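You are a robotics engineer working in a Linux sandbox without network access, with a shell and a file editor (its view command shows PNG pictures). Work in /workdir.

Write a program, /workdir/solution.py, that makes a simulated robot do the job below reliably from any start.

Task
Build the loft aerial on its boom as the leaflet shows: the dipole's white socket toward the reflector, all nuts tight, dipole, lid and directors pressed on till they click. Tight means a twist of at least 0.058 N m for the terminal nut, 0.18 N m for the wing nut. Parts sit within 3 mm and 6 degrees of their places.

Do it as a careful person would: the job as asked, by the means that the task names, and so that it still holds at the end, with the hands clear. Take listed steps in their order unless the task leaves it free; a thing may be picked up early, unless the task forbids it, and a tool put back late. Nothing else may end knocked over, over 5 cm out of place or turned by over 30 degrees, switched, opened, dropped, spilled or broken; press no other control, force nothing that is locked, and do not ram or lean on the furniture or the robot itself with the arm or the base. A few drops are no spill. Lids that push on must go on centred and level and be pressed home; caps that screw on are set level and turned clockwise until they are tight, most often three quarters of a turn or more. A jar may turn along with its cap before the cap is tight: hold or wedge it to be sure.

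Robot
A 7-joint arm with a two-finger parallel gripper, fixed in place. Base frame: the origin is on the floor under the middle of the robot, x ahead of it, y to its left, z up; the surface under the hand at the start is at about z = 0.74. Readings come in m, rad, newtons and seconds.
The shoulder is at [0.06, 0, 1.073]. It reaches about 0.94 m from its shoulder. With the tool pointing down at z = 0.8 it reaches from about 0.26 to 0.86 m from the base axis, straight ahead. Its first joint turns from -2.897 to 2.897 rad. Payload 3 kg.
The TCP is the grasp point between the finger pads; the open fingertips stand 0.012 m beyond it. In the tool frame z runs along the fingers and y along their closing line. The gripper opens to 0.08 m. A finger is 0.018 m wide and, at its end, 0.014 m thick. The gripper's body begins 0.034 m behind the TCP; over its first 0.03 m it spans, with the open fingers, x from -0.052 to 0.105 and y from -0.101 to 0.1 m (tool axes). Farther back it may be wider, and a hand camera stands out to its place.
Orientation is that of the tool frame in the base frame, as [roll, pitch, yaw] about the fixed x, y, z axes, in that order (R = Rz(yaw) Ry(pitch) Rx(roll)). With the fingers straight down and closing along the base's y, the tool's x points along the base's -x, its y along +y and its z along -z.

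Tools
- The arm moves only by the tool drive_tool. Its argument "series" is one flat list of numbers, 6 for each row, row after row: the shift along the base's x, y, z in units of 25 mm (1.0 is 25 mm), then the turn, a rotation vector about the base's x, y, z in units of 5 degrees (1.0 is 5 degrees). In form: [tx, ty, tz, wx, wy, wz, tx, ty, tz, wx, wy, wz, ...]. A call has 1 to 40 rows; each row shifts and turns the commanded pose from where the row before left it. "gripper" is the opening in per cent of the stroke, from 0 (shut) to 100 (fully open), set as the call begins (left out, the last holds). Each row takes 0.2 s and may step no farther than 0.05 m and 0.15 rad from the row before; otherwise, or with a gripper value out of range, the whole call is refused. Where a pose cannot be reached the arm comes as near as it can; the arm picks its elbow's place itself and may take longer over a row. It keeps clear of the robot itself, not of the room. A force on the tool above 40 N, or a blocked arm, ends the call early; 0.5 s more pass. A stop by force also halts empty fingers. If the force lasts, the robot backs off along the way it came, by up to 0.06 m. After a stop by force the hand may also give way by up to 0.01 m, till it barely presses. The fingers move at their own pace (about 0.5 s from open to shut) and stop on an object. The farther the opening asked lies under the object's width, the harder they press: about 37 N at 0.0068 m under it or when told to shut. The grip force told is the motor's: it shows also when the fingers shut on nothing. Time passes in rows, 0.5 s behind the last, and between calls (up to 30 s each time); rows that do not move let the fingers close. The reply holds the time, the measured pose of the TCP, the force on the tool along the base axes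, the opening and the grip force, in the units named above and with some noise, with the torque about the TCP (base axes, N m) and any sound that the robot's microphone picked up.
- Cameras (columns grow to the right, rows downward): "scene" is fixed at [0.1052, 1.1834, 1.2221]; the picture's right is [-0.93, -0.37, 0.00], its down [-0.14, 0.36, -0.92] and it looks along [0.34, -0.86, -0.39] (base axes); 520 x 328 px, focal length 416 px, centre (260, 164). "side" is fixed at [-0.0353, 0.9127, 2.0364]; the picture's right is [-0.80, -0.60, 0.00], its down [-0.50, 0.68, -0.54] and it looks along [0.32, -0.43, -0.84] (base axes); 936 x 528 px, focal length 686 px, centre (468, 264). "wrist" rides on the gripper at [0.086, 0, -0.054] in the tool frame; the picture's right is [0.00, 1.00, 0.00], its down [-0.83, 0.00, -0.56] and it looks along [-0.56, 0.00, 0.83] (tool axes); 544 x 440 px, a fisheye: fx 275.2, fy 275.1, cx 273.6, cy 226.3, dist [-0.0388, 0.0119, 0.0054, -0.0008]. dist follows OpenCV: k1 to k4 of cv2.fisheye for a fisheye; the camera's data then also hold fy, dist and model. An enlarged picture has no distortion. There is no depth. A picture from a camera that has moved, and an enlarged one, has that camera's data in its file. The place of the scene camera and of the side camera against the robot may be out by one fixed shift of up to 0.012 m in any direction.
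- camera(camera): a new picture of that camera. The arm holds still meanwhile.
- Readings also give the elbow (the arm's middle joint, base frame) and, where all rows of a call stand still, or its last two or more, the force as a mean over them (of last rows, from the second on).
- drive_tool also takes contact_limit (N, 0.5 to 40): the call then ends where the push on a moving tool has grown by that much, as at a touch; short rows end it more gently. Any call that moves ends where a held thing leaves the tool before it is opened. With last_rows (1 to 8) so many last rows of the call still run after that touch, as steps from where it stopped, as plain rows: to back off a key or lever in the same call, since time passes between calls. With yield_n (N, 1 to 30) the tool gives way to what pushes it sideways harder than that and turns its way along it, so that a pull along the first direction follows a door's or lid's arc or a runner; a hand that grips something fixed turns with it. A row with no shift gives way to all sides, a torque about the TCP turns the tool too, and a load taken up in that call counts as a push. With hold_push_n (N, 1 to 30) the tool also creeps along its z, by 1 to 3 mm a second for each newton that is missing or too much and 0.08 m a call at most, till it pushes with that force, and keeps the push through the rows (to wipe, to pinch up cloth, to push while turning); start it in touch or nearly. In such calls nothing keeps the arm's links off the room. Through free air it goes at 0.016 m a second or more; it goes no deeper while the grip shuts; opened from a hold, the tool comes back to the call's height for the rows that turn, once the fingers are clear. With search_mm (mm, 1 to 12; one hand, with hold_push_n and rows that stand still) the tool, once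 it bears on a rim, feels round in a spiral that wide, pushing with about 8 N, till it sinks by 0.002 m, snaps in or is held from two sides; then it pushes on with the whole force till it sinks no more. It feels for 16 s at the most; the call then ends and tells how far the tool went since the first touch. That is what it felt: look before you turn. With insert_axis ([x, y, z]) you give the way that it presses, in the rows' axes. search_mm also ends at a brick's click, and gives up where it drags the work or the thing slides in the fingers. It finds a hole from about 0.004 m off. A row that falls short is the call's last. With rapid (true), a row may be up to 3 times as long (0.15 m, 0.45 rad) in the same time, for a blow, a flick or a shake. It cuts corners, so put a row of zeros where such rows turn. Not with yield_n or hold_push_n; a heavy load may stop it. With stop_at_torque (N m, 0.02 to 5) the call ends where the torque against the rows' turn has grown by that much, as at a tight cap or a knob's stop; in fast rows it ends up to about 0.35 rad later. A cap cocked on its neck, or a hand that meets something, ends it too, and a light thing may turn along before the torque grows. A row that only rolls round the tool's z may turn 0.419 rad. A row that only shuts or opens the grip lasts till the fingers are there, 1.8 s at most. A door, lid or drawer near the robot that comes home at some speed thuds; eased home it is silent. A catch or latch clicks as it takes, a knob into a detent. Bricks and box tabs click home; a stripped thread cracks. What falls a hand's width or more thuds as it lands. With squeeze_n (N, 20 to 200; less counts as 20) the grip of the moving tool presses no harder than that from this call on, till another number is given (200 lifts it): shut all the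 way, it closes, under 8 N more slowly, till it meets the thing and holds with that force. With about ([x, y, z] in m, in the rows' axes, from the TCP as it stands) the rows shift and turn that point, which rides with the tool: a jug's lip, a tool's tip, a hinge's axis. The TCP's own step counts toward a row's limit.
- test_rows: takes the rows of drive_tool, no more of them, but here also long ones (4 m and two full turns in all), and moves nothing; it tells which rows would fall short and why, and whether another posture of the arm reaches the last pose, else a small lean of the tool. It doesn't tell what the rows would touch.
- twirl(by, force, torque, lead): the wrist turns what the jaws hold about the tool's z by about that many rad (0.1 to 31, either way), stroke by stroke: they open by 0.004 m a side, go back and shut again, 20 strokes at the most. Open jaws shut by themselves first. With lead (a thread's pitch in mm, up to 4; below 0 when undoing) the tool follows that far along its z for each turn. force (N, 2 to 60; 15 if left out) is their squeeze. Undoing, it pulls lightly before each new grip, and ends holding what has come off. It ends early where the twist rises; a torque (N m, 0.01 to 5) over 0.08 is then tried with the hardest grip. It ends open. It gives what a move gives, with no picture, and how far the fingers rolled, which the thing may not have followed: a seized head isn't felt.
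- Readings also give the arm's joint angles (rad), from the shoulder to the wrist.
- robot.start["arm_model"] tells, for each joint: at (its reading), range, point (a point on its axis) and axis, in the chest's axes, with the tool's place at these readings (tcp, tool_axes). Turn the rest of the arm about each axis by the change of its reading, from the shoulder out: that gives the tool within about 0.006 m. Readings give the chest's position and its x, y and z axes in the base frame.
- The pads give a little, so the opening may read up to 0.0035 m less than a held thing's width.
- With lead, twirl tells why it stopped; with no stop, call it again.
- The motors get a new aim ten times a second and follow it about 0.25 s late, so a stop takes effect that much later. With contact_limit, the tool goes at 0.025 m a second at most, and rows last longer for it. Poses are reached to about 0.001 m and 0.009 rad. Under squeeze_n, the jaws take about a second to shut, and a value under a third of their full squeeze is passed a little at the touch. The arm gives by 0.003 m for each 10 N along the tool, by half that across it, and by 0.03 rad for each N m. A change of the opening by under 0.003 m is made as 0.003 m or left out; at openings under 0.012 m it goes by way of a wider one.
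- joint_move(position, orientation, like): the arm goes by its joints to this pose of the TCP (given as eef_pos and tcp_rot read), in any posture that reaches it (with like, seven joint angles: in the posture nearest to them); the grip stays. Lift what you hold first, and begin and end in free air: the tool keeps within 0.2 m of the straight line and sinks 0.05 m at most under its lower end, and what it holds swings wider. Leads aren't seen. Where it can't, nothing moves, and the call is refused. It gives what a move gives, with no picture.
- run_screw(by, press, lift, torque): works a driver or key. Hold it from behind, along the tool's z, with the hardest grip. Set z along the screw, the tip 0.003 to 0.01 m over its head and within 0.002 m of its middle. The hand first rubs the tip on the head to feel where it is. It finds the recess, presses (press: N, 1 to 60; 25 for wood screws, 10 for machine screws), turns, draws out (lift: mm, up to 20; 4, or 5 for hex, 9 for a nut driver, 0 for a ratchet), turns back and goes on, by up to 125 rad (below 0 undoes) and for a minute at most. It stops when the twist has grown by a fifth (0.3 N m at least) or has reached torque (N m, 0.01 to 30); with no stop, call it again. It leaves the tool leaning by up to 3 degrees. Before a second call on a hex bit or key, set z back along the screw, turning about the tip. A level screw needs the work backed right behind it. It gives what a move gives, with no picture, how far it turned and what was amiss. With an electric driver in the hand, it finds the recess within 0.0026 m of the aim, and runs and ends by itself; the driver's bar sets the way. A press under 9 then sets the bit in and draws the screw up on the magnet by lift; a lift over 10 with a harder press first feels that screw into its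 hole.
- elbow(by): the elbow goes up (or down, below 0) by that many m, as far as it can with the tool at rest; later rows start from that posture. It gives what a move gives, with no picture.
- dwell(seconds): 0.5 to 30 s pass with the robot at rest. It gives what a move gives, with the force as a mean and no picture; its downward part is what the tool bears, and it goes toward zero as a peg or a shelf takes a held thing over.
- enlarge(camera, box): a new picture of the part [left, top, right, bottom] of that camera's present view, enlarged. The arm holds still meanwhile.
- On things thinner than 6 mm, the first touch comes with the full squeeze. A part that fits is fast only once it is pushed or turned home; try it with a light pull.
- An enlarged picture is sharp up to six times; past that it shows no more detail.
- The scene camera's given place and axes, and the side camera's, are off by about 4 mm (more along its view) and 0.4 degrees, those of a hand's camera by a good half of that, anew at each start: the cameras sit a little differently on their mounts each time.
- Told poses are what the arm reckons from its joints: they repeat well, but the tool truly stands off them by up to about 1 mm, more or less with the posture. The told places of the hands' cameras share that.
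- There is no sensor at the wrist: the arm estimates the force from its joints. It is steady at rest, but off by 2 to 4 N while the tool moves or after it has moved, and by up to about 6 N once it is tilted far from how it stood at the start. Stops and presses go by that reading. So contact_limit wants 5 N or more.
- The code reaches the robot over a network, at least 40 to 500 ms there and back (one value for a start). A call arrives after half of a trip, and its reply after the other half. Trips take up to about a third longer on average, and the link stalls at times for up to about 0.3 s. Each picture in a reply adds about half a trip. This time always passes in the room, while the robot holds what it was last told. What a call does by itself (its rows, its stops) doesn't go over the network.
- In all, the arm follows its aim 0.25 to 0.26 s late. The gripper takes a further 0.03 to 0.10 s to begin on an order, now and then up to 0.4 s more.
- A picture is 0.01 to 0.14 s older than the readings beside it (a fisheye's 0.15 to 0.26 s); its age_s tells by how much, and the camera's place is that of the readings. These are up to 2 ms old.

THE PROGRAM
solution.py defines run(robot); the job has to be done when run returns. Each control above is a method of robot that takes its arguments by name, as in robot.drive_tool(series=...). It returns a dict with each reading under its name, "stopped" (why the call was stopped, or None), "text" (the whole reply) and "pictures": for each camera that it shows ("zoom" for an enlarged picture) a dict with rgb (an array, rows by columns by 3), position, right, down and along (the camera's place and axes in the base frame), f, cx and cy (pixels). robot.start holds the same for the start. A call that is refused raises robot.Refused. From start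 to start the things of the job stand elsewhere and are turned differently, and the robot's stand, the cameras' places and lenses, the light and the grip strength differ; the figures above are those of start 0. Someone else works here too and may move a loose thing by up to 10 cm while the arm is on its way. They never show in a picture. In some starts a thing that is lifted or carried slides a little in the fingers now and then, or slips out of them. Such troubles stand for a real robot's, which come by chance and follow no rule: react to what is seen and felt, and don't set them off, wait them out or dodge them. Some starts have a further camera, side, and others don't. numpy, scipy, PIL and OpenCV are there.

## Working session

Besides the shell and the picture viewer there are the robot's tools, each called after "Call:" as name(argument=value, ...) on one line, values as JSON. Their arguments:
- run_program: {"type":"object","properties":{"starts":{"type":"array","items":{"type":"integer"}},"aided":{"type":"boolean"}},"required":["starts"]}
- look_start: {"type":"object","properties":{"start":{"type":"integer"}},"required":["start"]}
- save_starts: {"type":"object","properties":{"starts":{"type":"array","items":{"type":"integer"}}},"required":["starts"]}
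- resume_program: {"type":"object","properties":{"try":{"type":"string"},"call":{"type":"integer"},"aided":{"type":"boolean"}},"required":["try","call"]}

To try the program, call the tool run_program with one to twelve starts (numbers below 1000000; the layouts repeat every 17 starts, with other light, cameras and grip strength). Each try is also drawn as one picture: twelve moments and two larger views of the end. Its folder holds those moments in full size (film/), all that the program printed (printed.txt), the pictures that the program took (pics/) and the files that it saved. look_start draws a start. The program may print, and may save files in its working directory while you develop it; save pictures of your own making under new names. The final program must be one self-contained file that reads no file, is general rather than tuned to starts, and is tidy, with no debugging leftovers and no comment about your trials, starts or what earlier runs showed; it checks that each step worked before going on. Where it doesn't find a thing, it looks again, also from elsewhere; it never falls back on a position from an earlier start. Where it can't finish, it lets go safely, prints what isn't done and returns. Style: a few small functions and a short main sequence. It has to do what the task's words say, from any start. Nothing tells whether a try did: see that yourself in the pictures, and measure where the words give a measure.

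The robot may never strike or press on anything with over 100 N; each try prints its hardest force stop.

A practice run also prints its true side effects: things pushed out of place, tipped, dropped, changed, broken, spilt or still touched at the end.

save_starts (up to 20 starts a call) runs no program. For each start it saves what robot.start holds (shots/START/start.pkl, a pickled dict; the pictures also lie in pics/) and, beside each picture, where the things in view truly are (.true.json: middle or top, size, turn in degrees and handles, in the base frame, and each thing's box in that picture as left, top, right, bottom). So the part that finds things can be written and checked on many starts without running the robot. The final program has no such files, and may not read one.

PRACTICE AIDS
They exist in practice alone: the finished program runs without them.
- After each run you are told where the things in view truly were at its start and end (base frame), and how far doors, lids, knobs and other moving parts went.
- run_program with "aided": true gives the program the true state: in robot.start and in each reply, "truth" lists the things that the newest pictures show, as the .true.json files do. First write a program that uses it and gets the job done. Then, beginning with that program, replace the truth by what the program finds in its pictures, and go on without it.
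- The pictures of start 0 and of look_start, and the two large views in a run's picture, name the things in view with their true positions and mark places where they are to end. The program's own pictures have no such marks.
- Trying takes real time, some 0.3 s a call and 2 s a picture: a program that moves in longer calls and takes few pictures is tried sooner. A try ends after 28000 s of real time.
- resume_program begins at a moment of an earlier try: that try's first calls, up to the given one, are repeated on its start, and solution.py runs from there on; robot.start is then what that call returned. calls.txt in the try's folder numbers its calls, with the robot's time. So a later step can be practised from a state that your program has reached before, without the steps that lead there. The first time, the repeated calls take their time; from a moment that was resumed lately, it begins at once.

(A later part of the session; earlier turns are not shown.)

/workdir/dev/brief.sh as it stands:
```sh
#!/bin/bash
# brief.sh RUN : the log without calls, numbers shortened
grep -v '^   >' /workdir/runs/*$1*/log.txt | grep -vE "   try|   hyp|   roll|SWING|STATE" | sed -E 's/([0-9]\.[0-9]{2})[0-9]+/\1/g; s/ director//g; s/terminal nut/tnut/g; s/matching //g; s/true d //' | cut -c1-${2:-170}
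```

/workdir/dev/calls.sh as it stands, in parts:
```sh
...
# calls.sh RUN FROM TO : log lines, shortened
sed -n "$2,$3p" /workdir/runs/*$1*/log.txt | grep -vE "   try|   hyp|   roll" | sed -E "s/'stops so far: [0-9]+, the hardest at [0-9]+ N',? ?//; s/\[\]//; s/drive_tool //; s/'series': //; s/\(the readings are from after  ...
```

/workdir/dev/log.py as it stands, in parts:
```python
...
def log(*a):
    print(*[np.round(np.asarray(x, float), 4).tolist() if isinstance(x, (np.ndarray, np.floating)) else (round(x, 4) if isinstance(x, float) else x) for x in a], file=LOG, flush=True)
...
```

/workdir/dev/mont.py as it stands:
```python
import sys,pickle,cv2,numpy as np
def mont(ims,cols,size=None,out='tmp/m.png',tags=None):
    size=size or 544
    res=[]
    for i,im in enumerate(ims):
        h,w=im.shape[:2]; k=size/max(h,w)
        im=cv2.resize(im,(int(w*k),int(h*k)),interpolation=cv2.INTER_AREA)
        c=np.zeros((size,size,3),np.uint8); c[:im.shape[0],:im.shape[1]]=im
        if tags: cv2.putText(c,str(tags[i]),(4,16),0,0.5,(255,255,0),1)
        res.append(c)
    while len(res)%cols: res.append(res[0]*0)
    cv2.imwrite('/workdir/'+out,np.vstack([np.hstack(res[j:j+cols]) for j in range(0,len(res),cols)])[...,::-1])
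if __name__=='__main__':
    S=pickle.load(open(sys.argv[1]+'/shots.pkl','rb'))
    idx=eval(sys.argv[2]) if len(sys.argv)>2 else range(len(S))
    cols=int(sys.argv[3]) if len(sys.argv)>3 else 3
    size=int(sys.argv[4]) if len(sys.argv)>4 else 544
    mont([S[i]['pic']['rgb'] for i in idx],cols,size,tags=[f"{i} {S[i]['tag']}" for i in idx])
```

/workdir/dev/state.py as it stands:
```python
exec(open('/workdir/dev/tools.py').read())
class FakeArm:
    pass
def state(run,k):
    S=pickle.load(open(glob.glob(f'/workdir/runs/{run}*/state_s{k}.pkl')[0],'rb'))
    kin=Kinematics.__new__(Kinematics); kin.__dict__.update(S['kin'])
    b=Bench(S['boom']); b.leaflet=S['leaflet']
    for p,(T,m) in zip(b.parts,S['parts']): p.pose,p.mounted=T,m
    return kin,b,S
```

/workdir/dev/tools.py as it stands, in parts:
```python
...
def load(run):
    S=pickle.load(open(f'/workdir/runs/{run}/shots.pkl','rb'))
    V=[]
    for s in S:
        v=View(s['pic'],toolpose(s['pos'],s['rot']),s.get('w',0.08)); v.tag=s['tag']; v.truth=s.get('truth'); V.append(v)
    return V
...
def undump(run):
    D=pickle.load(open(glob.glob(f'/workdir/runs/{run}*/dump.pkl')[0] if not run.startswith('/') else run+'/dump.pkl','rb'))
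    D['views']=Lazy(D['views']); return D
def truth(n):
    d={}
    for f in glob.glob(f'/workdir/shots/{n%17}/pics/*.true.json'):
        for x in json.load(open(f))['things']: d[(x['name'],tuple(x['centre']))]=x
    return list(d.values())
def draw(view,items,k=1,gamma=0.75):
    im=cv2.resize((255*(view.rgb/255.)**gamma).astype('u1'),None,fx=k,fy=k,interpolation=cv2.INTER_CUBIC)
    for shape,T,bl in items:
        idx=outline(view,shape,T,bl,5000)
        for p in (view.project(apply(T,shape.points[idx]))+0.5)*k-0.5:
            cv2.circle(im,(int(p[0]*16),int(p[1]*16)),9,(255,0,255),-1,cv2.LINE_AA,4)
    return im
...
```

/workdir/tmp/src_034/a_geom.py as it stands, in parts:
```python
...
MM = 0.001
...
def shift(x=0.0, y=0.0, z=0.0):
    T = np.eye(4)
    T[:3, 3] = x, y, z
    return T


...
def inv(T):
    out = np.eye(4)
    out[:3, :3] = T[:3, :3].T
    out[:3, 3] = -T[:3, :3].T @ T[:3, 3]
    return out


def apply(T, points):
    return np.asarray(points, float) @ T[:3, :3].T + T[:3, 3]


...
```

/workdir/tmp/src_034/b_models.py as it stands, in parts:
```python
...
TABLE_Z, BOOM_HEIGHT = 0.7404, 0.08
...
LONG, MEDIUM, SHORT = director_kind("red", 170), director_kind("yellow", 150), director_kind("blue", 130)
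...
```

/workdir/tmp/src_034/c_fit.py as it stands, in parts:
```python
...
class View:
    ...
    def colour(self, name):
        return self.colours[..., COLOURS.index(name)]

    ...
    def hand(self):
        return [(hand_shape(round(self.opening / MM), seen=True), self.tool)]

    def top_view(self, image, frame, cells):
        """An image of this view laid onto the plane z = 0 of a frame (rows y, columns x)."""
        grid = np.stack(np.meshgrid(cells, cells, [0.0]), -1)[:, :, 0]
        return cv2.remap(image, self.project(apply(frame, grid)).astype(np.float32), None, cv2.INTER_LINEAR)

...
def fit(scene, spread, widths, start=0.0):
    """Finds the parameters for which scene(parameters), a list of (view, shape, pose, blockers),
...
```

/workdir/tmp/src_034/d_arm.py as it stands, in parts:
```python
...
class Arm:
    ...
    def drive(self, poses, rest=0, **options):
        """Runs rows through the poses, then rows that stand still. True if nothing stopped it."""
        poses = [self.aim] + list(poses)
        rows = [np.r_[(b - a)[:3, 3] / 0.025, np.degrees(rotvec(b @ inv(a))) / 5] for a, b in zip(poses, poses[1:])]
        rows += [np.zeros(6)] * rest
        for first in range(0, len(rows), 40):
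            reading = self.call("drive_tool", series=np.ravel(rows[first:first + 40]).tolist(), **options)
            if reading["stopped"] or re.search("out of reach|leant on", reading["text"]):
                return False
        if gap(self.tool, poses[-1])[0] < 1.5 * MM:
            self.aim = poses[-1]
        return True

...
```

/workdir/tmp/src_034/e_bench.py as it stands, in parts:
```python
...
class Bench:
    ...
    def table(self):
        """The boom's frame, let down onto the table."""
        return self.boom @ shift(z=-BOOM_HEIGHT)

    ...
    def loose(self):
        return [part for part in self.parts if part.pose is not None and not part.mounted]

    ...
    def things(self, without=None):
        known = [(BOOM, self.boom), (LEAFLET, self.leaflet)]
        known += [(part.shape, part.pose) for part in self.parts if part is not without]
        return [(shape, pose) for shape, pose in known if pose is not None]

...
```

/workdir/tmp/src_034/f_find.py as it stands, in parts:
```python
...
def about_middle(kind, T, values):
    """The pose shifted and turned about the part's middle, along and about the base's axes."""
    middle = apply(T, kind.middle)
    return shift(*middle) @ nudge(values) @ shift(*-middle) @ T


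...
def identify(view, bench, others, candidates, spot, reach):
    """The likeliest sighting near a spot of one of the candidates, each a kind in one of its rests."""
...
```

```bash
cd /workdir && cat dev/st_drop.py; python3 dev/st_drop.py '03[34]' 2>&1 | tail -40
```

```text
exec(open('/workdir/dev/state.py').read())
import re
for run in sorted(glob.glob('/workdir/runs/'+sys.argv[1]+'*')):
    try: L=open(run+'/log.txt').read().split('\n'); kin,b,S=state(run.split('/')[-1],0)
    except Exception: continue
    for i,l in enumerate(L):
        if 'held thing left' in l and l.startswith('   >'):
            p=np.array(eval(re.search(r' p (\[.*?\])',l)[1])); t=float(l.split()[1])
            j=max(k for k in range(i) if L[k].startswith('gripped')); p0=np.array(eval(re.search(r' p (\[.*?\])',L[j-1])[1])); t0=float(L[j-1].split()[1])
            what=[x for x in L[:i] if x.startswith(('PREP','MOUNT'))][-1]; name=re.match(r'\w+ (.*?) hold (\d+)',what)
            f=next((x for x in L[i:i+150] if x.startswith('found '+name[1])),'')
            nxt=next((x for x in L[i:i+200] if x.startswith('   > ') and 'gripper' in x and "0.0, 'sq" in x),'')
            q=np.array(eval(re.search(r' p (\[.*?\])',nxt)[1])) if nxt and f else p*np.nan
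            tilt=re.search(r'tilt (\d+)',f)
            print(run[-3:],what[:4],name[1][:8],'h'+name[2],'dt %.1f'%(t-t0),'rise %d'%((p[2]-p0[2])*1000),'at',apply(inv(b.table),p)[:2].round(2),'scatter %.0f'%(np.linalg.norm((q-p)[:2])*1000),'tilt',tilt and tilt[1])
208 MOUN wing nut h0 dt 193.0 rise 88 at [ 0. -0.] scatter nan tilt None
208 PREP blue dir h2 dt 6.9 rise 50 at [0.46 0.16] scatter 122 tilt 90
209 PREP wing nut h1 dt 3.8 rise 136 at [-0.18 -0.14] scatter 59 tilt 90
209 PREP terminal h6 dt 5.9 rise 43 at [-0.18 -0.18] scatter 43 tilt 90
211 MOUN matching h0 dt 6.1 rise 80 at [ 0.25 -0.08] scatter 16 tilt 0
211 PREP blue dir h2 dt 5.2 rise 50 at [ 0.53 -0.08] scatter 73 tilt 90
211 PREP blue dir h2 dt 8.8 rise 93 at [ 0.58 -0.05] scatter 108 tilt 90
224 PREP reflecto h1 dt 4.3 rise 144 at [-0.31  0.14] scatter nan tilt None
225 PREP wing nut h1 dt 18.0 rise 67 at [ 0.11 -0.13] scatter 238 tilt 121
225 PREP yellow d h2 dt 9.4 rise 25 at [ 0.64 -0.15] scatter 84 tilt 180
225 PREP yellow d h5 dt 20.9 rise 8 at [0.58 0.08] scatter 10 tilt 90
225 PREP yellow d h2 dt 16.0 rise 59 at [ 0.6  -0.05] scatter 70 tilt 90
225 MOUN yellow d h0 dt 6.7 rise 103 at [0.41 0.05] scatter 102 tilt 90
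225 MOUN yellow d h0 dt 5.6 rise 103 at [0.48 0.08] scatter 16 tilt 0
226 PREP wing nut h4 dt 4.6 rise 64 at [ 0.06 -0.13] scatter 18 tilt 90
226 PREP matching h0 dt 12.3 rise 11 at [0.71 0.03] scatter 465 tilt 0
226 MOUN yellow d h1 dt 4.7 rise 97 at [ 0.56 -0.12] scatter nan tilt None
230 PREP blue dir h2 dt 16.5 rise 101 at [ 0.49 -0.12] scatter 120 tilt 0
230 PREP blue dir h2 dt 5.0 rise 89 at [ 0.62 -0.09] scatter 88 tilt 90
231 PREP dipole h8 dt 4.0 rise 113 at [-0.13 -0.07] scatter 8 tilt 0
232 PREP wing nut h1 dt 7.0 rise 144 at [-0.19  0.03] scatter 131 tilt 121
232 MOUN terminal h4 dt 4.8 rise 160 at [-0.16 -0.07] scatter 20 tilt 0
233 MOUN wing nut h0 dt 209.9 rise 87 at [-0.  0.] scatter nan tilt None
```

```bash
cd /workdir && dev/brief.sh 034_start224 170 | awk '/PREP reflector/,0' | head -14; cat > tmp/a.py <<'E'
exec(open('/workdir/dev/state.py').read())
D=undump('034_start224'); V=D['views']
kin,b,S=state('034_start224',0)
ims=[]
for i in (40,41,42,43):
    v=V[i]; ims.append(draw(v,[])); ims.append(np.repeat((v.colour('light')*255).astype('u1')[...,None],3,2))
mont(ims,4,400)
E
python3 tmp/a.py
```

```text
PREP reflector hold 1 twist -26.31 margin 0.00 lean -40.0 -40.0 to [0.09, -0.16] tilt [0.0, 0.0]
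standoff 39 0.87 [-0.11, -1.50, 0.0] 0.17 [[0.2, -1.4, 0.4] tilt 0 yaw -64.0 vs -63.8]
gripped 19.3 19.4 [-0.22, -0.14, -0.01]
TROUBLE a move fell short (stopped in row 4: the held thing left the tool)
survey 40 missing ['reflector']
survey 41 missing ['reflector']
survey 42 missing ['reflector']
survey 43 missing ['reflector']
survey 44 missing ['reflector']
survey 45 missing ['reflector']
survey 46 missing ['reflector']
survey 47 missing ['reflector']
survey 48 missing ['reflector']
survey 49 missing ['reflector']
```

View /workdir/tmp/m.png

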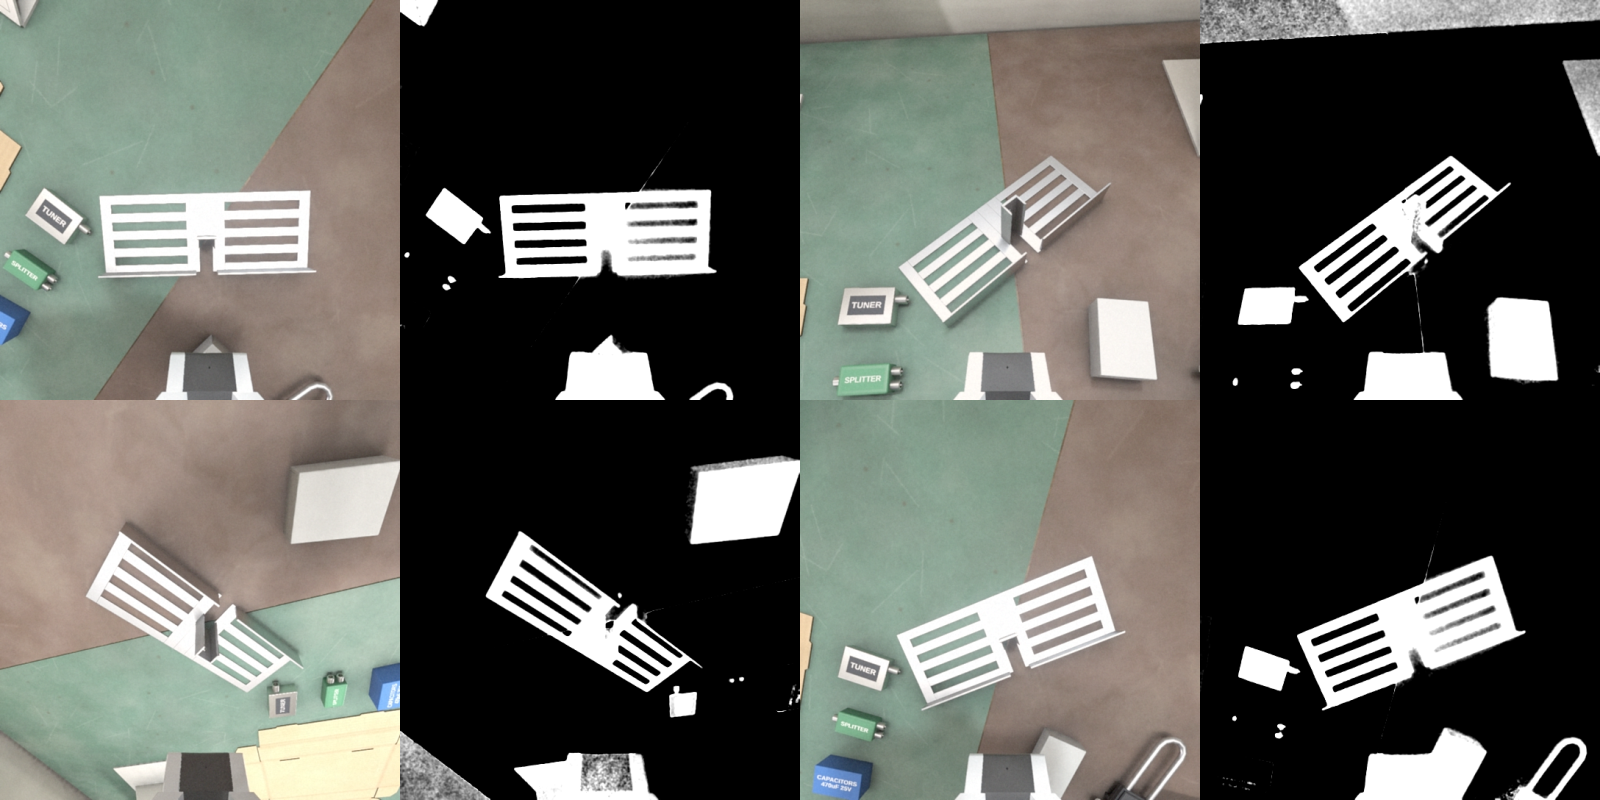

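```bash
cd /workdir && cat > tmp/a.py <<'E'
exec(open('/workdir/dev/tools.py').read())
LAY=pickle.load(open('/workdir/tmp/layouts.pkl','rb'))
import collections
R=collections.defaultdict(list)
for n in range(17):
    B=LAY[n]['boom']
    for x in truth(n):
        c=apply(inv(B),x['centre']); R[x['name']].append(np.r_[c[:2],x['centre'][2]-TABLE_Z,x['size']])
for k,v in R.items():
    v=np.array(v); print(f'{k:24s}',len(v),'x',v[:,0].min().round(2),v[:,0].max().round(2),'y',v[:,1].min().round(2),v[:,1].max().round(2),'z',v[:,2].max().round(3),'size',v[0,3:].round(3), 'y<-.1: %.2f'%np.mean(v[:,1]<-0.1))
E
python3 tmp/a.py; cat dev/t_plan.py
```

```text
matching board           17 x 0.1 0.5 y -0.18 0.16 z 0.007 size [0.032 0.056 0.014] y<-.1: 0.12
reflector screen         17 x -0.31 -0.18 y -0.11 0.17 z 0.045 size [0.062 0.24  0.09 ] y<-.1: 0.12
long director            34 x 0.22 0.69 y -0.19 0.31 z 0.014 size [0.02  0.17  0.029] y<-.1: 0.12
medium director          34 x 0.18 0.67 y -0.19 0.24 z 0.014 size [0.02  0.15  0.029] y<-.1: 0.35
short director           51 x 0.17 0.7 y -0.16 0.33 z 0.014 size [0.02  0.13  0.029] y<-.1: 0.27
folded dipole            17 x -0.16 0.16 y -0.04 0.13 z 0.018 size [0.062 0.244 0.036] y<-.1: 0.00
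terminal nut             34 x 0.01 0.6 y -0.18 0.17 z 0.007 size [0.014 0.013 0.018] y<-.1: 0.35
junction lid             17 x -0.04 0.29 y -0.15 0.13 z 0.015 size [0.048 0.07  0.03 ] y<-.1: 0.29
wing nut                 17 x -0.12 0.35 y -0.18 0.17 z 0.007 size [0.034 0.014 0.018] y<-.1: 0.59
aerial leaflet           2 x 0.14 0.27 y 0.28 0.32 z 0.133 size [0.42  0.193 0.265] y<-.1: 0.00
exec(open('/workdir/dev/tools.py').read())
LAY=pickle.load(open('/workdir/tmp/layouts.pkl','rb'))
def make(n):
    L=LAY[n]; b=Bench(L['boom']); b.leaflet=L['leaflet']
    for name,T in L['parts']:
        next(p for p in b.parts if p.kind.name==name and p.pose is None).pose=T
    return b,Kinematics(L['start'])
def lean(T): return round(np.degrees(np.arcsin(-T[2,0])))
def prep(kin,b,p,out,tag):
    r=plan_progress(kin,b,p)
    if r[0] is not p: tag='!!other:'+tag
    p,r=r
    if not r: out.append(f'!!{tag}FAIL {p.kind.name} {apply(inv(b.table),p.pose[:3,3])[:2].round(3)} up={upright(p.pose)}'); return False
    g,s,d,T=r
    side=np.linalg.norm(((s.laden[1]-s.laden[0])*[[1],[1],[0],[0]])[:3,3])
    out.append(f"{tag}{p.kind.name[:3]}{b.parts.index(p)}({lean(s.tool)}>{lean(d.tool)}{' h%d'%p.kind.holds.index(g.hold)}{' side%d'%(side*1000) if side>0 else ''}{' tight' if g.margin<0.005 else ''}{' tw%d'%g.twist if g.twist else ''})")
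    p.pose=T; return True
def sim(n,rng=None):
    b,kin=make(n); out=[]; t=time.time(); ok=True
    if rng is not None:
        for p in rng.choice(b.parts,4,replace=False):
            for _ in range(50):
                a=rng.uniform(0,2*np.pi); d=rng.uniform(0.03,0.1); T=about_middle(p.kind,p.pose,np.r_[d*np.cos(a),d*np.sin(a),0,0,0,rng.normal(0,0.3)])
                q=apply(inv(b.table)@T,p.shape.corners)
                if b.room(p).around(p.shape,T)>0.008 and q[:,1].min()>-0.21 and q[:,1].max()<0.3 and np.linalg.norm(T[:2,3])<max(0.9,np.linalg.norm(p.pose[:2,3])): p.pose=T; break
    for k,p in enumerate(b.parts):
        if p.kind in (REFLECTOR,DIPOLE,LONG,MEDIUM,SHORT) and k in (0,2,7):
            for o in b.parts[k+1:]:
                if not stays_in_reach(kin,b,o): prep(kin,b,o,out,'early:')
        for _ in range(7):
            m=next(filter(None,(plan_mount(kin,b,b.room(p),p,p.pose,mg) for mg in MARGINS)),None)
            if m: break
            if not prep(kin,b,p,out,''): break
        if not m: ok=False; out.append('!!NOMOUNT '+p.kind.name)
        p.pose=b.seat(p); p.mounted=True
    return ok,out,time.time()-t
if __name__=='__main__':
    for n in eval(sys.argv[1]):
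        ok,out,t=sim(n%17,np.random.default_rng(n) if n>=17 else None)
        print(n,ok,len(out),round(t),' '.join(o for o in out if len(sys.argv)>2 or '!!' in o),flush=True)
def plot(b,extra=(),k=700):
    im=np.full((int(0.75*k),int(1.4*k),3),255,'u1')
    P=lambda p:(np.c_[p[:,0]+0.5,0.5-p[:,1]]*k)
    for (s,T),c in [(t,(60,60,60)) for t in b.things()[:1]]+[(t,(200,200,200)) for t in b.things()[1:2]]+[(t,(30,30,220)) for t in b.things()[2:]]+[(t,(220,30,30)) for t in extra]:
        for so in s.solids: cv2.polylines(im,[cv2.convexHull(P(apply(inv(b.table)@T,so)).astype('i4'))],True,c)
    r=P(apply(inv(b.table),[(0.06,0,0)]))[0].astype(int)
    for R in (0.8,0.9): cv2.circle(im,tuple(r.tolist()),int(R*k),(0,160,0))
    return im
```

```bash
cd /workdir && cat > tmp/a.py <<'E'
exec(open('/workdir/dev/state.py').read())
ims=[]
for run,idx in (('034_start224',(40,42)),('034_start223',(15,16)),('034_start225',(13,)),('034_start227',(13,))):
    D=undump(run); V=D['views']; kin,b,S=state(run,0)
    for i in idx:
        v=V[i]; cells=np.arange(-0.4,0.4,0.002); fr=b.table@shift(-0.35,0.1)
        im=v.top_view(v.rgb,fr,cells)[::-1].copy()
        for x in np.arange(-0.7,0.05,0.1):
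            c=int((x+0.35+0.4)/0.002); cv2.line(im,(c,0),(c,400),(255,255,0),1); cv2.putText(im,f'{x:.1f}',(c+2,12),0,0.4,(255,255,0))
        for y in np.arange(-0.2,0.5,0.1):
            r=int(400-(y-0.1+0.4)/0.002); cv2.line(im,(0,r),(400,r),(255,255,0),1); cv2.putText(im,f'{y:.1f}',(2,r-2),0,0.4,(255,255,0))
        ims.append(im)
mont(ims,3,400)
E
python3 tmp/a.py
```

```text
(no output)
```

View /workdir/tmp/m.png

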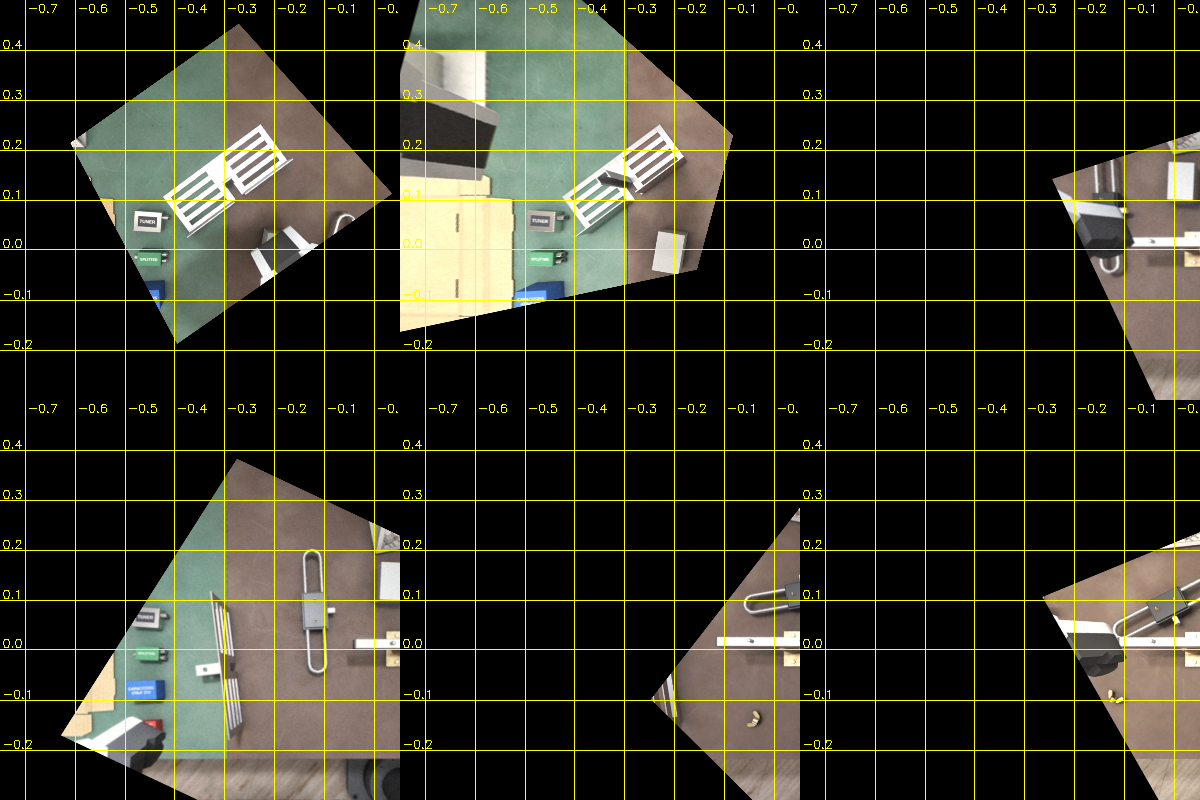

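```bash
cd /workdir && dev/brief.sh 034_start228 170 | grep -E "dipole|STEP [0-3]|TROUBLE|gripped" | head -32; grep -B2 "found dipole" runs/034_start228/log.txt | head -4 | cut -c1-250; grep -h "^found" runs/034_start2{25,27,29,30,31,32,33}/log.txt | awk '{n=NF; for(i=1;i<=NF;i++) if($i=="[true") {q=$(i-3); s=$(i-2); e=$(i-1)}; if (e<0.7|| s<0.8) print}' | cut -c1-120
```

```text
survey 10 missing ['reflector', 'dipole', 'board', 'tnut', 'lid']
survey 11 missing ['reflector', 'dipole', 'board', 'lid']
survey 12 missing ['reflector', 'dipole']
found dipole 0.89 0.50 0.76 [[-10.1, 9.0, 0.4] tilt 0 yaw 130.0 vs -50.5]
==== STEP 0 reflector t 77.6
gripped 9.1 10.0 [0.04, 0.17, 0.18]
TROUBLE the lid is not where it was
gripped 47.6 47.6 [-0.15, -0.17, 0.08]
gripped 6.6 8.0 [0.17, -0.12, 0.54]
gripped 1.8 2.0 [-0.02, 0.14, 0.23]
==== STEP 1 wing nut t 350.2
gripped 32.5 34.2 [0.01, 0.28, 0.44]
gripped 12.9 13.8 [-0.17, 0.06, -0.26]
==== STEP 2 dipole t 623.5
locate 38 dipole as dipole True q 0.95 sight 0.99 edges 0.75 moved 12.61 up 1.0 [[-1.3, -0.3, 0.4] tilt 0 yaw 130.0 vs 130.2]
PREP dipole hold 10 twist -40.19 margin 0.00 lean -40.0 -40.0 to [-0.19, 0.15] tilt [0.0, 0.0]
gripped 0.0 40.0 [-0.70, -0.70, -0.46]
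TROUBLE the grip on the dipole missed
found dipole 0.83 0.88 0.50 [[-11.2, 18.3, 13.3] tilt 0 yaw 128.0 vs 127.2]
locate 41 dipole as dipole True q 0.91 sight 0.50 edges 0.90 moved 26.18 up 1.0 [[-0.4, -1.8, 0.4] tilt 0 yaw 128.0 vs 128.2]
TROUBLE the hand cannot get at the dipole
locate 42 dipole as dipole False q 0.83 sight 0.40 edges 0.77 moved 1.65 up 1.0 [[-1.7, -0.8, 0.4] tilt 0 yaw 128.0 vs 128.2]
found dipole 0.78 0.69 0.57 [[-15.3, 12.8, 13.3] tilt 0 yaw 128.0 vs 128.8]
locate 43 dipole as dipole False q 0.91 sight 0.47 edges 0.87 moved 23.62 up 1.0 [[-1.3, -1.2, 0.4] tilt 0 yaw 128.0 vs 127.9]
survey 44 missing ['dipole']
survey 45 missing ['dipole']
survey 46 missing ['dipole']
found dipole 0.87 0.64 0.93 [[-0.3, -3.3, 0.4] tilt 0 yaw 128.0 vs 128.1]
locate 48 dipole as dipole False q 0.66 sight 0.13 edges 0.64 moved 4.70 up -0.95 [[-4.2, -2.2, -2.0] tilt 0 yaw 128.0 vs -51.2]
survey 49 missing ['dipole']
survey 50 missing ['dipole']
survey 51 missing ['dipole']
   hyp [('dip', 0, 0, 31.4, 0.9, 0.77, 4.6)]
   try dipole True 0.8973 0.5012 0.7679 [-0.0939, 0.0044]
found dipole 0.8973 0.5012 0.7679 [true d [-10.1, 9.0, 0.4] tilt 0 yaw 130.0 vs -50.5]
--
found terminal nut 0.8303 0.6477 1.0 [true d [-0.3, 3.8, 0.5] tilt 90 yaw -176.0 vs -174.1]
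found wing nut 0.5961 0.5017 0.8462 [true d [229.5, -55.7, -0.6] tilt 90 yaw -161.0 vs -122.0]
found reflector 0.7711 0.9989 0.6319 [true d [0.2, 1.8, 0.4] tilt 0 yaw 144.0 vs 143.7]
found dipole 0.8411 0.7368 0.8241 [true d [-9.3, 15.9, 0.4] tilt 0 yaw 122.0 vs -57.6]
found lid 0.8531 0.7629 0.5625 [true d [-0.0, 21.2, 0.4] tilt 0 yaw -10.0 vs 171.7]
found dipole 0.8867 0.7212 0.9136 [true d [-1.5, 3.9, 0.4] tilt 0 yaw 164.0 vs 163.5]
found blue director 0.8375 0.9985 0.6512 [true d [-2.0, 0.8, 0.7] tilt 0 yaw 36.0 vs 33.6]
```

```bash
cd /workdir && dev/brief.sh 034_start234 170 | awk '/touched down early/{f=1} f' | head -36; dev/brief.sh 034_start234 170 | grep -B6 "touched down early" | head -8
```

```text
TROUBLE the red touched down early
FORGET blue 0.0 [[18.0, 53.2, -0.6] tilt 90 yaw -18.0 vs -104.3]
found red 0.65 0.99 0.78 [[2.4, 4.0, -5.6] tilt 66 yaw 58.0 vs -107.7]
survey 29 missing ['blue']
locate 30 red as red True q 0.67 sight 0.99 edges 0.94 moved 1.41 up 0.0 [[0.3, 1.8, 0.4] tilt 90 yaw 162.0 vs 161.8]
PREP red hold 2 twist 3.11 margin 0.00 lean -50.0 -50.0 to [0.53, 0.12] tilt [90.0, 90.0]
standoff 31 0.87 [-1.68, 0.58, 0.0] 0.10 [[-1.4, 2.4, 0.4] tilt 90 yaw 162.0 vs 161.9]
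gripped 23.6 23.8 [0.20, 0.17, -0.17]
down [-0.49, -0.31, -0.17]
locate 32 red as red True q 0.69 sight 0.99 edges 0.89 moved 2.01 up 0.0 [[0.1, 1.1, 0.4] tilt 90 yaw -116.0 vs -116.1]
locate 33 blue as blue True q 0.81 sight 0.99 edges 0.89 moved 0.86 up 0.0 [[-0.5, -0.1, 0.4] tilt 90 yaw -158.0 vs -157.6]
PREP blue hold 2 twist 0 margin 0.00 lean 16.0 16.0 to [0.49, -0.07] tilt [90.0, 90.0]
standoff 34 0.86 [0.62, 0.82, 0.0] 0.52 [[0.1, 0.8, 0.4] tilt 90 yaw -158.0 vs -158.1]
gripped 23.6 23.8 [0.11, -0.24, 0.12]
down [0.01, -0.43, 1.72]
locate 35 blue as blue True q 0.85 sight 0.99 edges 0.79 moved 2.32 up 0.0 [[0.9, 2.5, -0.6] tilt 90 yaw 92.0 vs -177.2]
locate 36 reflector as reflector True q 0.86 sight 0.99 edges 0.69 moved 1.24 up 1.0 [[-0.1, 0.8, 0.5] tilt 0 yaw 112.0 vs 111.9]
PREP reflector hold 3 twist 0 margin 0.00 lean 32.0 32.0 to [0.03, -0.14] tilt [0.0, 0.0]
standoff 37 0.70 [-0.52, 0.97, 0.0] 0.10 [[-0.6, 1.8, 0.5] tilt 0 yaw 112.0 vs 112.0]
gripped 1.5 2.0 [0.14, -0.25, -0.07]
down [-0.75, 0.14, 0.22]
locate 38 reflector as reflector True q 0.91 sight 0.99 edges 0.79 moved 1.98 up 1.0 [[0.1, 1.5, 0.5] tilt 0 yaw 172.0 vs 172.0]
MOUNT reflector hold 0 margin 0.00 q7 -2.57
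standoff 39 0.78 [0.85, 0.86, 0.0] 0.49 [[1.0, 2.3, 0.5] tilt 0 yaw 172.0 vs 171.5]
gripped 1.9 2.0 [0.27, 0.03, 0.12]
in hand 40 reflector 0.78 [0.10, -0.08, -0.55] [-0.44, 0.18, 0.16] [[-1.4, 1.6, 1.4] tilt 0 yaw -90.0 vs -90.0] 
seat 0.89 [-1.08, 0.75, -2.12]
   where [-0.07, 0.07, 39.55]
   where [-0.53, -0.51, 1.00]
seated 41 reflector 0.87 [-0.79, 1.37, 2.01] [-0.60, -0.26, -0.17] [[0.8, 0.1, 0.5] tilt 0 yaw -90.0 vs -90.1]
==== STEP 1 wing nut t 494.1
locate 42 wing nut as wing nut True q 0.91 sight 0.99 edges 0.95 moved 2.69 up 0.0 [[2.0, 1.1, 0.4] tilt 90 yaw -10.0 vs -10.6]
PREP wing nut hold 1 twist 0 margin 0.00 lean -52.0 34.0 to [0.13, -0.13] tilt [90.0, 0.0]
standoff 43 0.91 [-1.98, -1.65, 0.0] 0.10 [[-0.0, -0.6, 0.4] tilt 90 yaw -10.0 vs -10.7]
gripped 32.7 34.2 [0.37, -0.23, -0.10]
down [-0.12, -0.77, 0.84]
locate 26 lid as lid True q 0.97 sight 0.99 edges 1.0 moved 0.65 up 1.0 [[0.8, -0.3, 0.5] tilt 0 yaw -153.0 vs 27.2]
locate 27 red as red True q 0.71 sight 0.97 edges 0.93 moved 0.70 up 0.0 [[0.3, 0.3, 0.4] tilt 90 yaw 34.0 vs 34.2]
PREP red hold 2 twist -4.26 margin 0.00 lean -30.0 -30.0 to [0.55, 0.02] tilt [90.0, 90.0]
standoff 28 0.88 [-1.53, 1.19, 0.0] 0.05 [[-1.2, 1.5, 0.4] tilt 90 yaw 34.0 vs 34.3]
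gripped 23.6 23.8 [0.22, -0.17, 0.12]
down [0.35, -0.84, 13.62]
TROUBLE the red touched down early
```

```bash
cd /workdir && dev/brief.sh 034_start234 170 | awk '/STEP 7/,0' | head -24; cat > tmp/a.py <<'E'
exec(open('/workdir/dev/state.py').read())
D=undump('034_start234'); V=D['views']
kin,b,S=state('034_start234',7)
L=[l for l in open('/workdir/runs/034_start234/log.txt')]
k=next(i for i,l in enumerate(L) if 'STEP 7' in l)
idx=[int(l.split()[1]) for l in L[k:] if l.startswith('locate')][:4]
print(idx)
mont([draw(V[i],[(p.shape,p.pose,[]) for p in b.loose()]) for i in idx[:3]],3,520)
E
python3 tmp/a.py
```

```text
==== STEP 7 red t 1468.8
locate 77 red as red False q 0.39 sight 0.99 edges 0.46 moved 9.24 up 1.0 [[0.8, -5.8, -3.2] tilt 50 yaw 74.0 vs 77.1]
found red 0.71 0.99 0.66 [[-0.3, -4.4, -3.2] tilt 50 yaw 74.0 vs 79.6]
survey 78 missing ['blue']
locate 79 red as red True q 0.63 sight 0.99 edges 0.58 moved 0.28 up 1.0 [[-0.2, -4.1, -3.2] tilt 50 yaw 74.0 vs 78.2]
MOUNT red hold 1 margin 0.00 q7 -2.75
standoff 80 0.52 [0.72, -0.34, 0.0] 0.12 [[0.6, -4.5, -3.2] tilt 50 yaw 74.0 vs 78.1]
gripped 0.0 19.8 [1.24, -3.01, 6.82]
TROUBLE the grip on the red missed
FORGET blue 0.26 [[-5.7, -4.2, -1.6] tilt 87 yaw 74.0 vs -177.9]
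found red 0.66 0.99 0.72 [[2.2, 2.7, -4.6] tilt 74 yaw 43.0 vs -108.0]
found blue 0.93 0.90 0.75 [[-0.2, 2.5, -1.6] tilt 87 yaw 74.0 vs -176.3]
survey 81 missing ['blue']
locate 82 red as red False q 0.21 sight 0.99 edges 0.0 moved 10.71 up 1.0 [[0.3, -6.9, -0.2] tilt 74 yaw 43.0 vs 72.5]
found red 0.68 0.99 0.78 [[2.4, 2.7, -4.6] tilt 74 yaw 43.0 vs -107.0]
survey 83 missing ['blue']
locate 84 red as red False q 0.52 sight 0.99 edges 0.62 moved 14.34 up 1.0 [[-0.9, -10.6, -0.2] tilt 74 yaw 43.0 vs 70.7]
found red 0.61 0.99 0.57 [[0.6, 0.2, -4.6] tilt 74 yaw 43.0 vs -107.6]
locate 85 red as red True q 0.63 sight 0.99 edges 0.54 moved 3.50 up 0.0 [[1.7, -3.2, -4.6] tilt 74 yaw 43.0 vs -106.1]
PREP red hold 2 twist 0 margin 0.00 lean 34.0 -52.0 to [0.33, -0.11] tilt [90.0, 0.0]
standoff 86 0.31 [-1.65, 0.27, 0.0] 0.46 [[0.0, -2.9, -4.6] tilt 74 yaw 43.0 vs -106.6]
TROUBLE the red is not where it was
found red 0.64 0.99 0.77 [[2.5, 3.0, -4.6] tilt 74 yaw 43.0 vs -107.7]
found blue 0.63 0.61 0.78 [[0.0, 0.9, 0.4] tilt 90 yaw 156.0 vs -118.3]
[77, 79, 82, 84]
```

View /workdir/tmp/m.png

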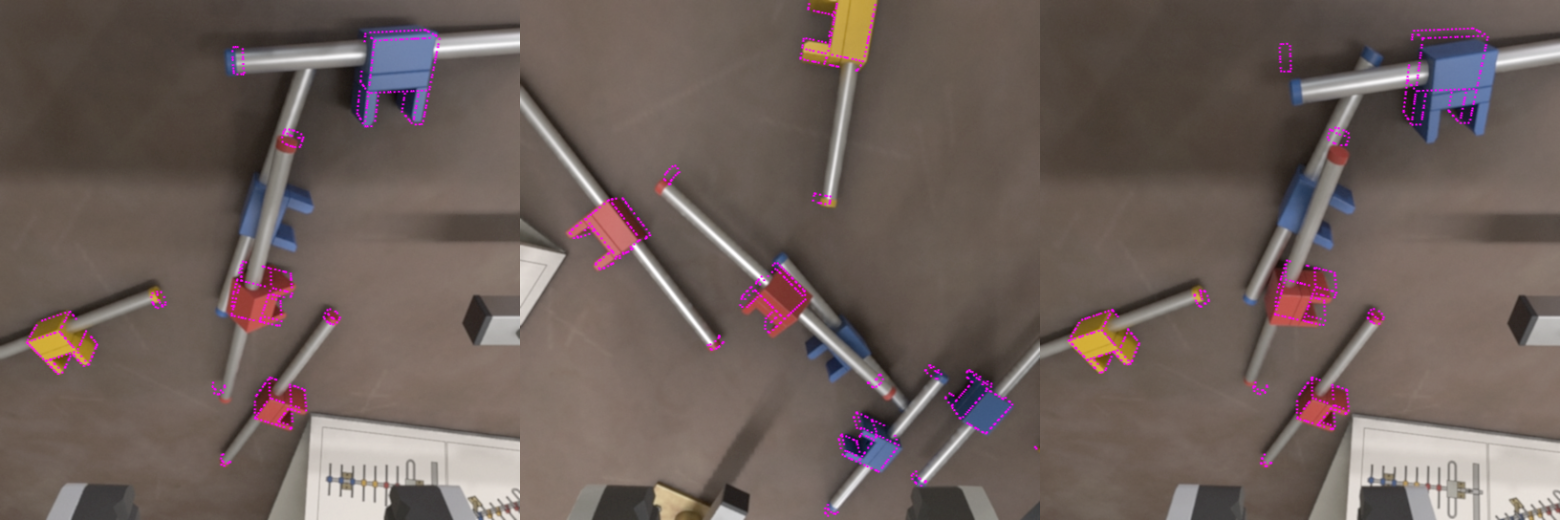

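```bash
cd /workdir && cat > tmp/a.py <<'E'
exec(open('/workdir/dev/state.py').read())
D=undump('034_start234'); V=D['views']
kin,b,S=state('034_start234',7)
p=b.parts[7]
def lean_fit(views,kind,T,blockers,table):
    def fitted(start):
        def pose(values):
            tipped=about_middle(kind,start,values)
            return tipped
        values,share=fit(lambda at:[(v,kind.shape,pose(at),v.hand()+blockers) for v in views],(5*MM,5*MM,5*MM,0.2,0.2,0.2),(3,1.5,0.7,0.35))
        return pose(values),share
    out=[]
    long=T[:3,1]; cross=np.cross(long,Z)
    for roll in (0,-30,30):
        for pitch in (0,-10,10):
            s=about_middle(kind,T,np.r_[0,0,0,np.radians(roll*long+pitch*cross)]); s=shift(z=table[2,3]-apply(s,kind.shape.corners)[:,2].min())@s
            out.append((*fitted(s),roll,pitch))
    return sorted(out,key=lambda o:-o[1])
ims=[]
for idx in ((77,79),(77,),(79,),(82,84),(82,),(84,85)):
    vs=[V[i] for i in idx]; t=time.time()
    f=identify(vs[-1],b,b.things(p),[(LONG,r) for r in LONG.rests],p.middle,0.02)
    o=lean_fit(vs,LONG,f.pose,b.things(p),b.table)
    print(idx,round(f.edges,2),round(time.time()-t,1),[(round(s,2),r,pi,round(np.degrees(np.arccos(T[2,2]))),round(np.degrees(np.arcsin(T[2,1]))),(apply(T,LONG.middle)*1000).round().tolist()) for T,s,r,pi in o[:3]])
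    ims.append(draw(vs[0],[(p.shape,o[0][0],[])]))
mont(ims,3,420)
E
python3 tmp/a.py | sed 's/np.float64//g'
```

```text
(77, 79) 0.59 0.8 [(0.85, -30, -10, 50, 3, [748.0, -182.0, 759.0]), (0.84, -30, 0, 50, 3, [748.0, -182.0, 759.0]), (0.84, -30, 10, 50, 3, [748.0, -182.0, 759.0])]
(77,) 0.46 0.6 [(0.9, -30, 0, 50, 3, [748.0, -182.0, 759.0]), (0.88, -30, -10, 50, 1, [749.0, -182.0, 758.0]), (0.72, -30, 10, 50, 6, [749.0, -182.0, 757.0])]
(79,) 0.59 0.6 [(0.77, -30, 0, 41, 4, [747.0, -184.0, 758.0]), (0.75, -30, -10, 42, 4, [747.0, -184.0, 759.0]), (0.74, -30, 10, 41, 5, [747.0, -184.0, 760.0])]
(82, 84) 0.65 0.8 [(0.56, 0, 10, 16, 12, [746.0, -195.0, 754.0]), (0.55, 0, 0, 6, 6, [747.0, -196.0, 755.0]), (0.54, 30, 10, 36, 13, [746.0, -196.0, 759.0])]
(82,) 0.0 0.6 [(0.59, 0, 10, 16, 12, [744.0, -195.0, 757.0]), (0.47, 30, 0, 26, 5, [748.0, -195.0, 755.0]), (0.47, 0, 0, 10, 5, [748.0, -193.0, 753.0])]
(84, 85) 0.56 0.7 [(0.81, -30, -10, 73, -10, [750.0, -185.0, 757.0]), (0.79, -30, 0, 72, -9, [750.0, -185.0, 757.0]), (0.63, 0, -10, 89, -9, [749.0, -187.0, 759.0])]
```

View /workdir/tmp/m.png

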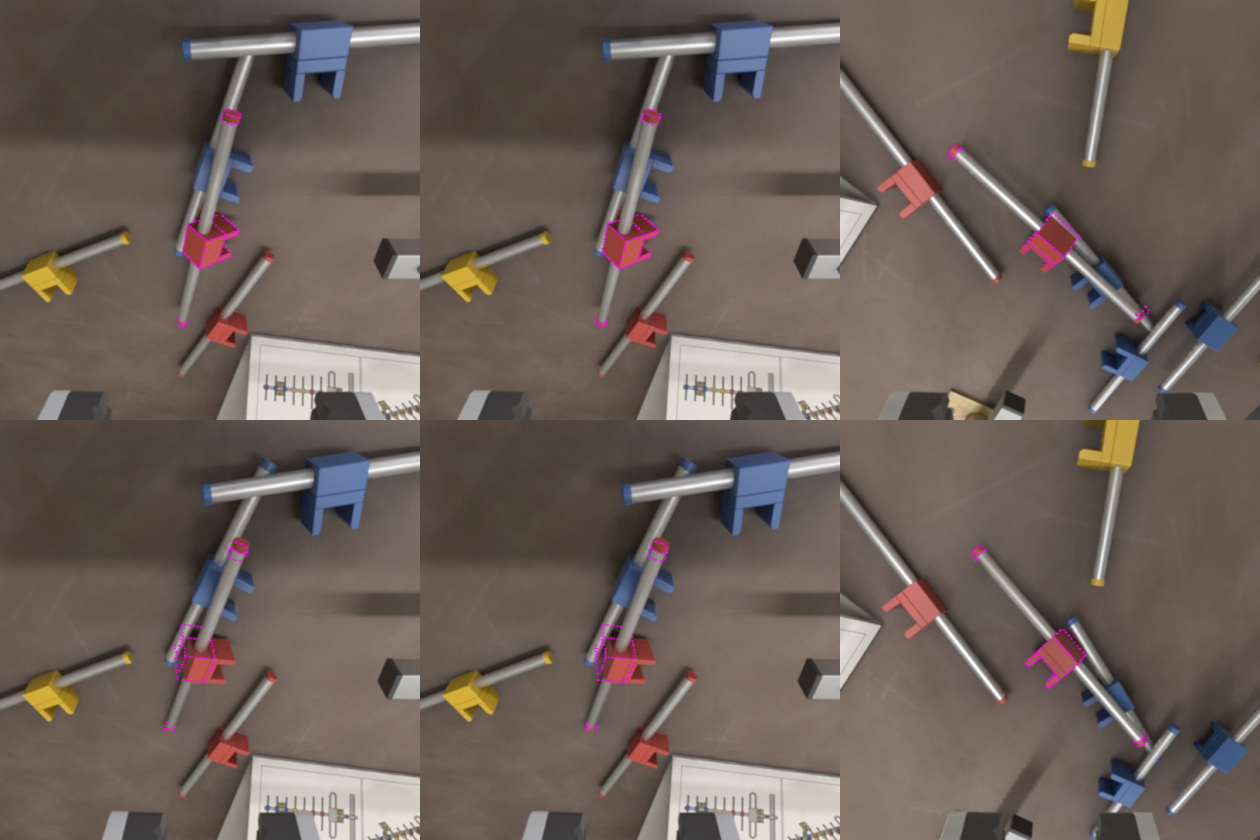

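```bash
cd /workdir && awk '/MOUNT wing/,/STEP 2/' runs/034_start233/log.txt | grep -vE "joint_move" | sed -E "s/drive_tool//; s/\{'series': /{/; s/'contact_limit'/cl/; s/'stop_at_torque'/st/" | awk '/seat /{f=1} f' | cut -c1-215 | awk 'NR<=14 || /stop|tight|click|crack/' | head -50
```

```text
seat 0.8325 [-1.8947, -0.5119, -2.2389]
   > 403.2  {2, cl: 8} p [0.2499, 0.4865, 0.849] F [1.4, -0.7, 1.4] Tz 0.13 w 0.013 33.2  
   > 404.0  {1, cl: 8} p [0.251, 0.4864, 0.8488] F [1.7, -0.4, 1.3] Tz 0.03 w 0.013 32.7  
   > 404.8  {1, cl: 8} p [0.2506, 0.4851, 0.8488] F [1.5, -0.2, 0.4] Tz -0.07 w 0.013 33.5  
   > 405.5  {1, cl: 8} p [0.2505, 0.485, 0.8487] F [1.3, -0.2, 0.4] Tz -0.08 w 0.013 33.2  
   > 410.5  {5, 'hold_push_n': 6, 'search_mm': 3} p [0.2505, 0.4847, 0.8442] F [2.1, 1.3, 0.6] Tz 0.03 w 0.013 33.3 stopped in row 5: it sank and bears again, or is held from two sides; the commanded pose is now the
   where [0.8224, -0.6786, 8.1922]
   > 413.9  {14, 'hold_push_n': 4} p [0.2513, 0.4842, 0.8438] F [4.5, -0.7, 4.0] Tz 0.08 w 0.013 33.2  
   > 415.7  {4, 'gripper': 25.0} p [0.2513, 0.4842, 0.8438] F [2.3, 0.6, 1.5] Tz 0.1 w 0.0198 0.1  
   > 418.4  {11} p [0.249, 0.487, 0.862] F [1.9, 0.7, 0.2] Tz 0.0 w 0.0198 0.1  
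   > 419.8  {3, cl: 8} p [0.2504, 0.4866, 0.8413] F [1.4, -0.2, 1.9] Tz 0.0 w 0.0198 0.1  
   > 427.0  {33, st: 0.45} p [0.2507, 0.4856, 0.8407] F [0.7, -2.7, 0.7] Tz 0.07 w 0.0202 1.5  
   > 430.2  {13} p [0.2489, 0.4879, 0.8636] F [1.1, -0.7, -0.2] Tz 0.02 w 0.0198 0.1  
   > 431.6  {3, cl: 8} p [0.2505, 0.4865, 0.8421] F [0.3, -0.3, 0.7] Tz 0.11 w 0.0198 0.1  
   > 445.8  {3, cl: 8} p [0.2492, 0.4882, 0.8488] F [1.3, -0.5, 3.5] Tz -0.02 w 0.0198 0.1 stopped in row 3: the force on the tool changed by as much as was asked; the commanded pose now lies on the row's line, as f
   > 448.6  {3, cl: 8} p [0.2506, 0.4865, 0.8578] F [0.6, -0.5, 1.8] Tz 0.03 w 0.0198 0.3 stopped in row 3: the force on the tool changed by as much as was asked; the commanded pose now lies on the row's line, as fa
   > 451.2  {3, cl: 8} p [0.2494, 0.4868, 0.8579] F [1.7, -0.6, 3.4] Tz 0.03 w 0.0198 0.1 stopped in row 2: the force on the tool changed by as much as was asked; the commanded pose now lies on the row's line, as fa
   > 593.4  {40, st: 0.45} p [0.2506, 0.4862, 0.8428] F [1.8, -0.2, 0.4] Tz -0.13 w 0.0202 0.0 stopped in row 29: the torque grew by the amount asked; the commanded pose is now the measured one ['stopped in row 29: 
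   torque stop at 73.693
   > 596.2  {16, st: 0.45} p [0.2523, 0.4885, 0.8416] F [5.4, 6.0, 1.1] Tz 0.18 w 0.0209 10.6 stopped in row 6: the torque grew by the amount asked; the commanded pose is now the measured one ['stopped in row 6: the
   torque stop at 62.2911
   tight after 16
   > 597.1  {5, cl: 12} p [0.2524, 0.4895, 0.8429] F [2.1, -0.5, 3.0] Tz 0.33 w 0.0191 28.3 stopped in row 1: the held thing left the tool; the commanded pose is now the measured one ['stopped in row 1: the held thi
```

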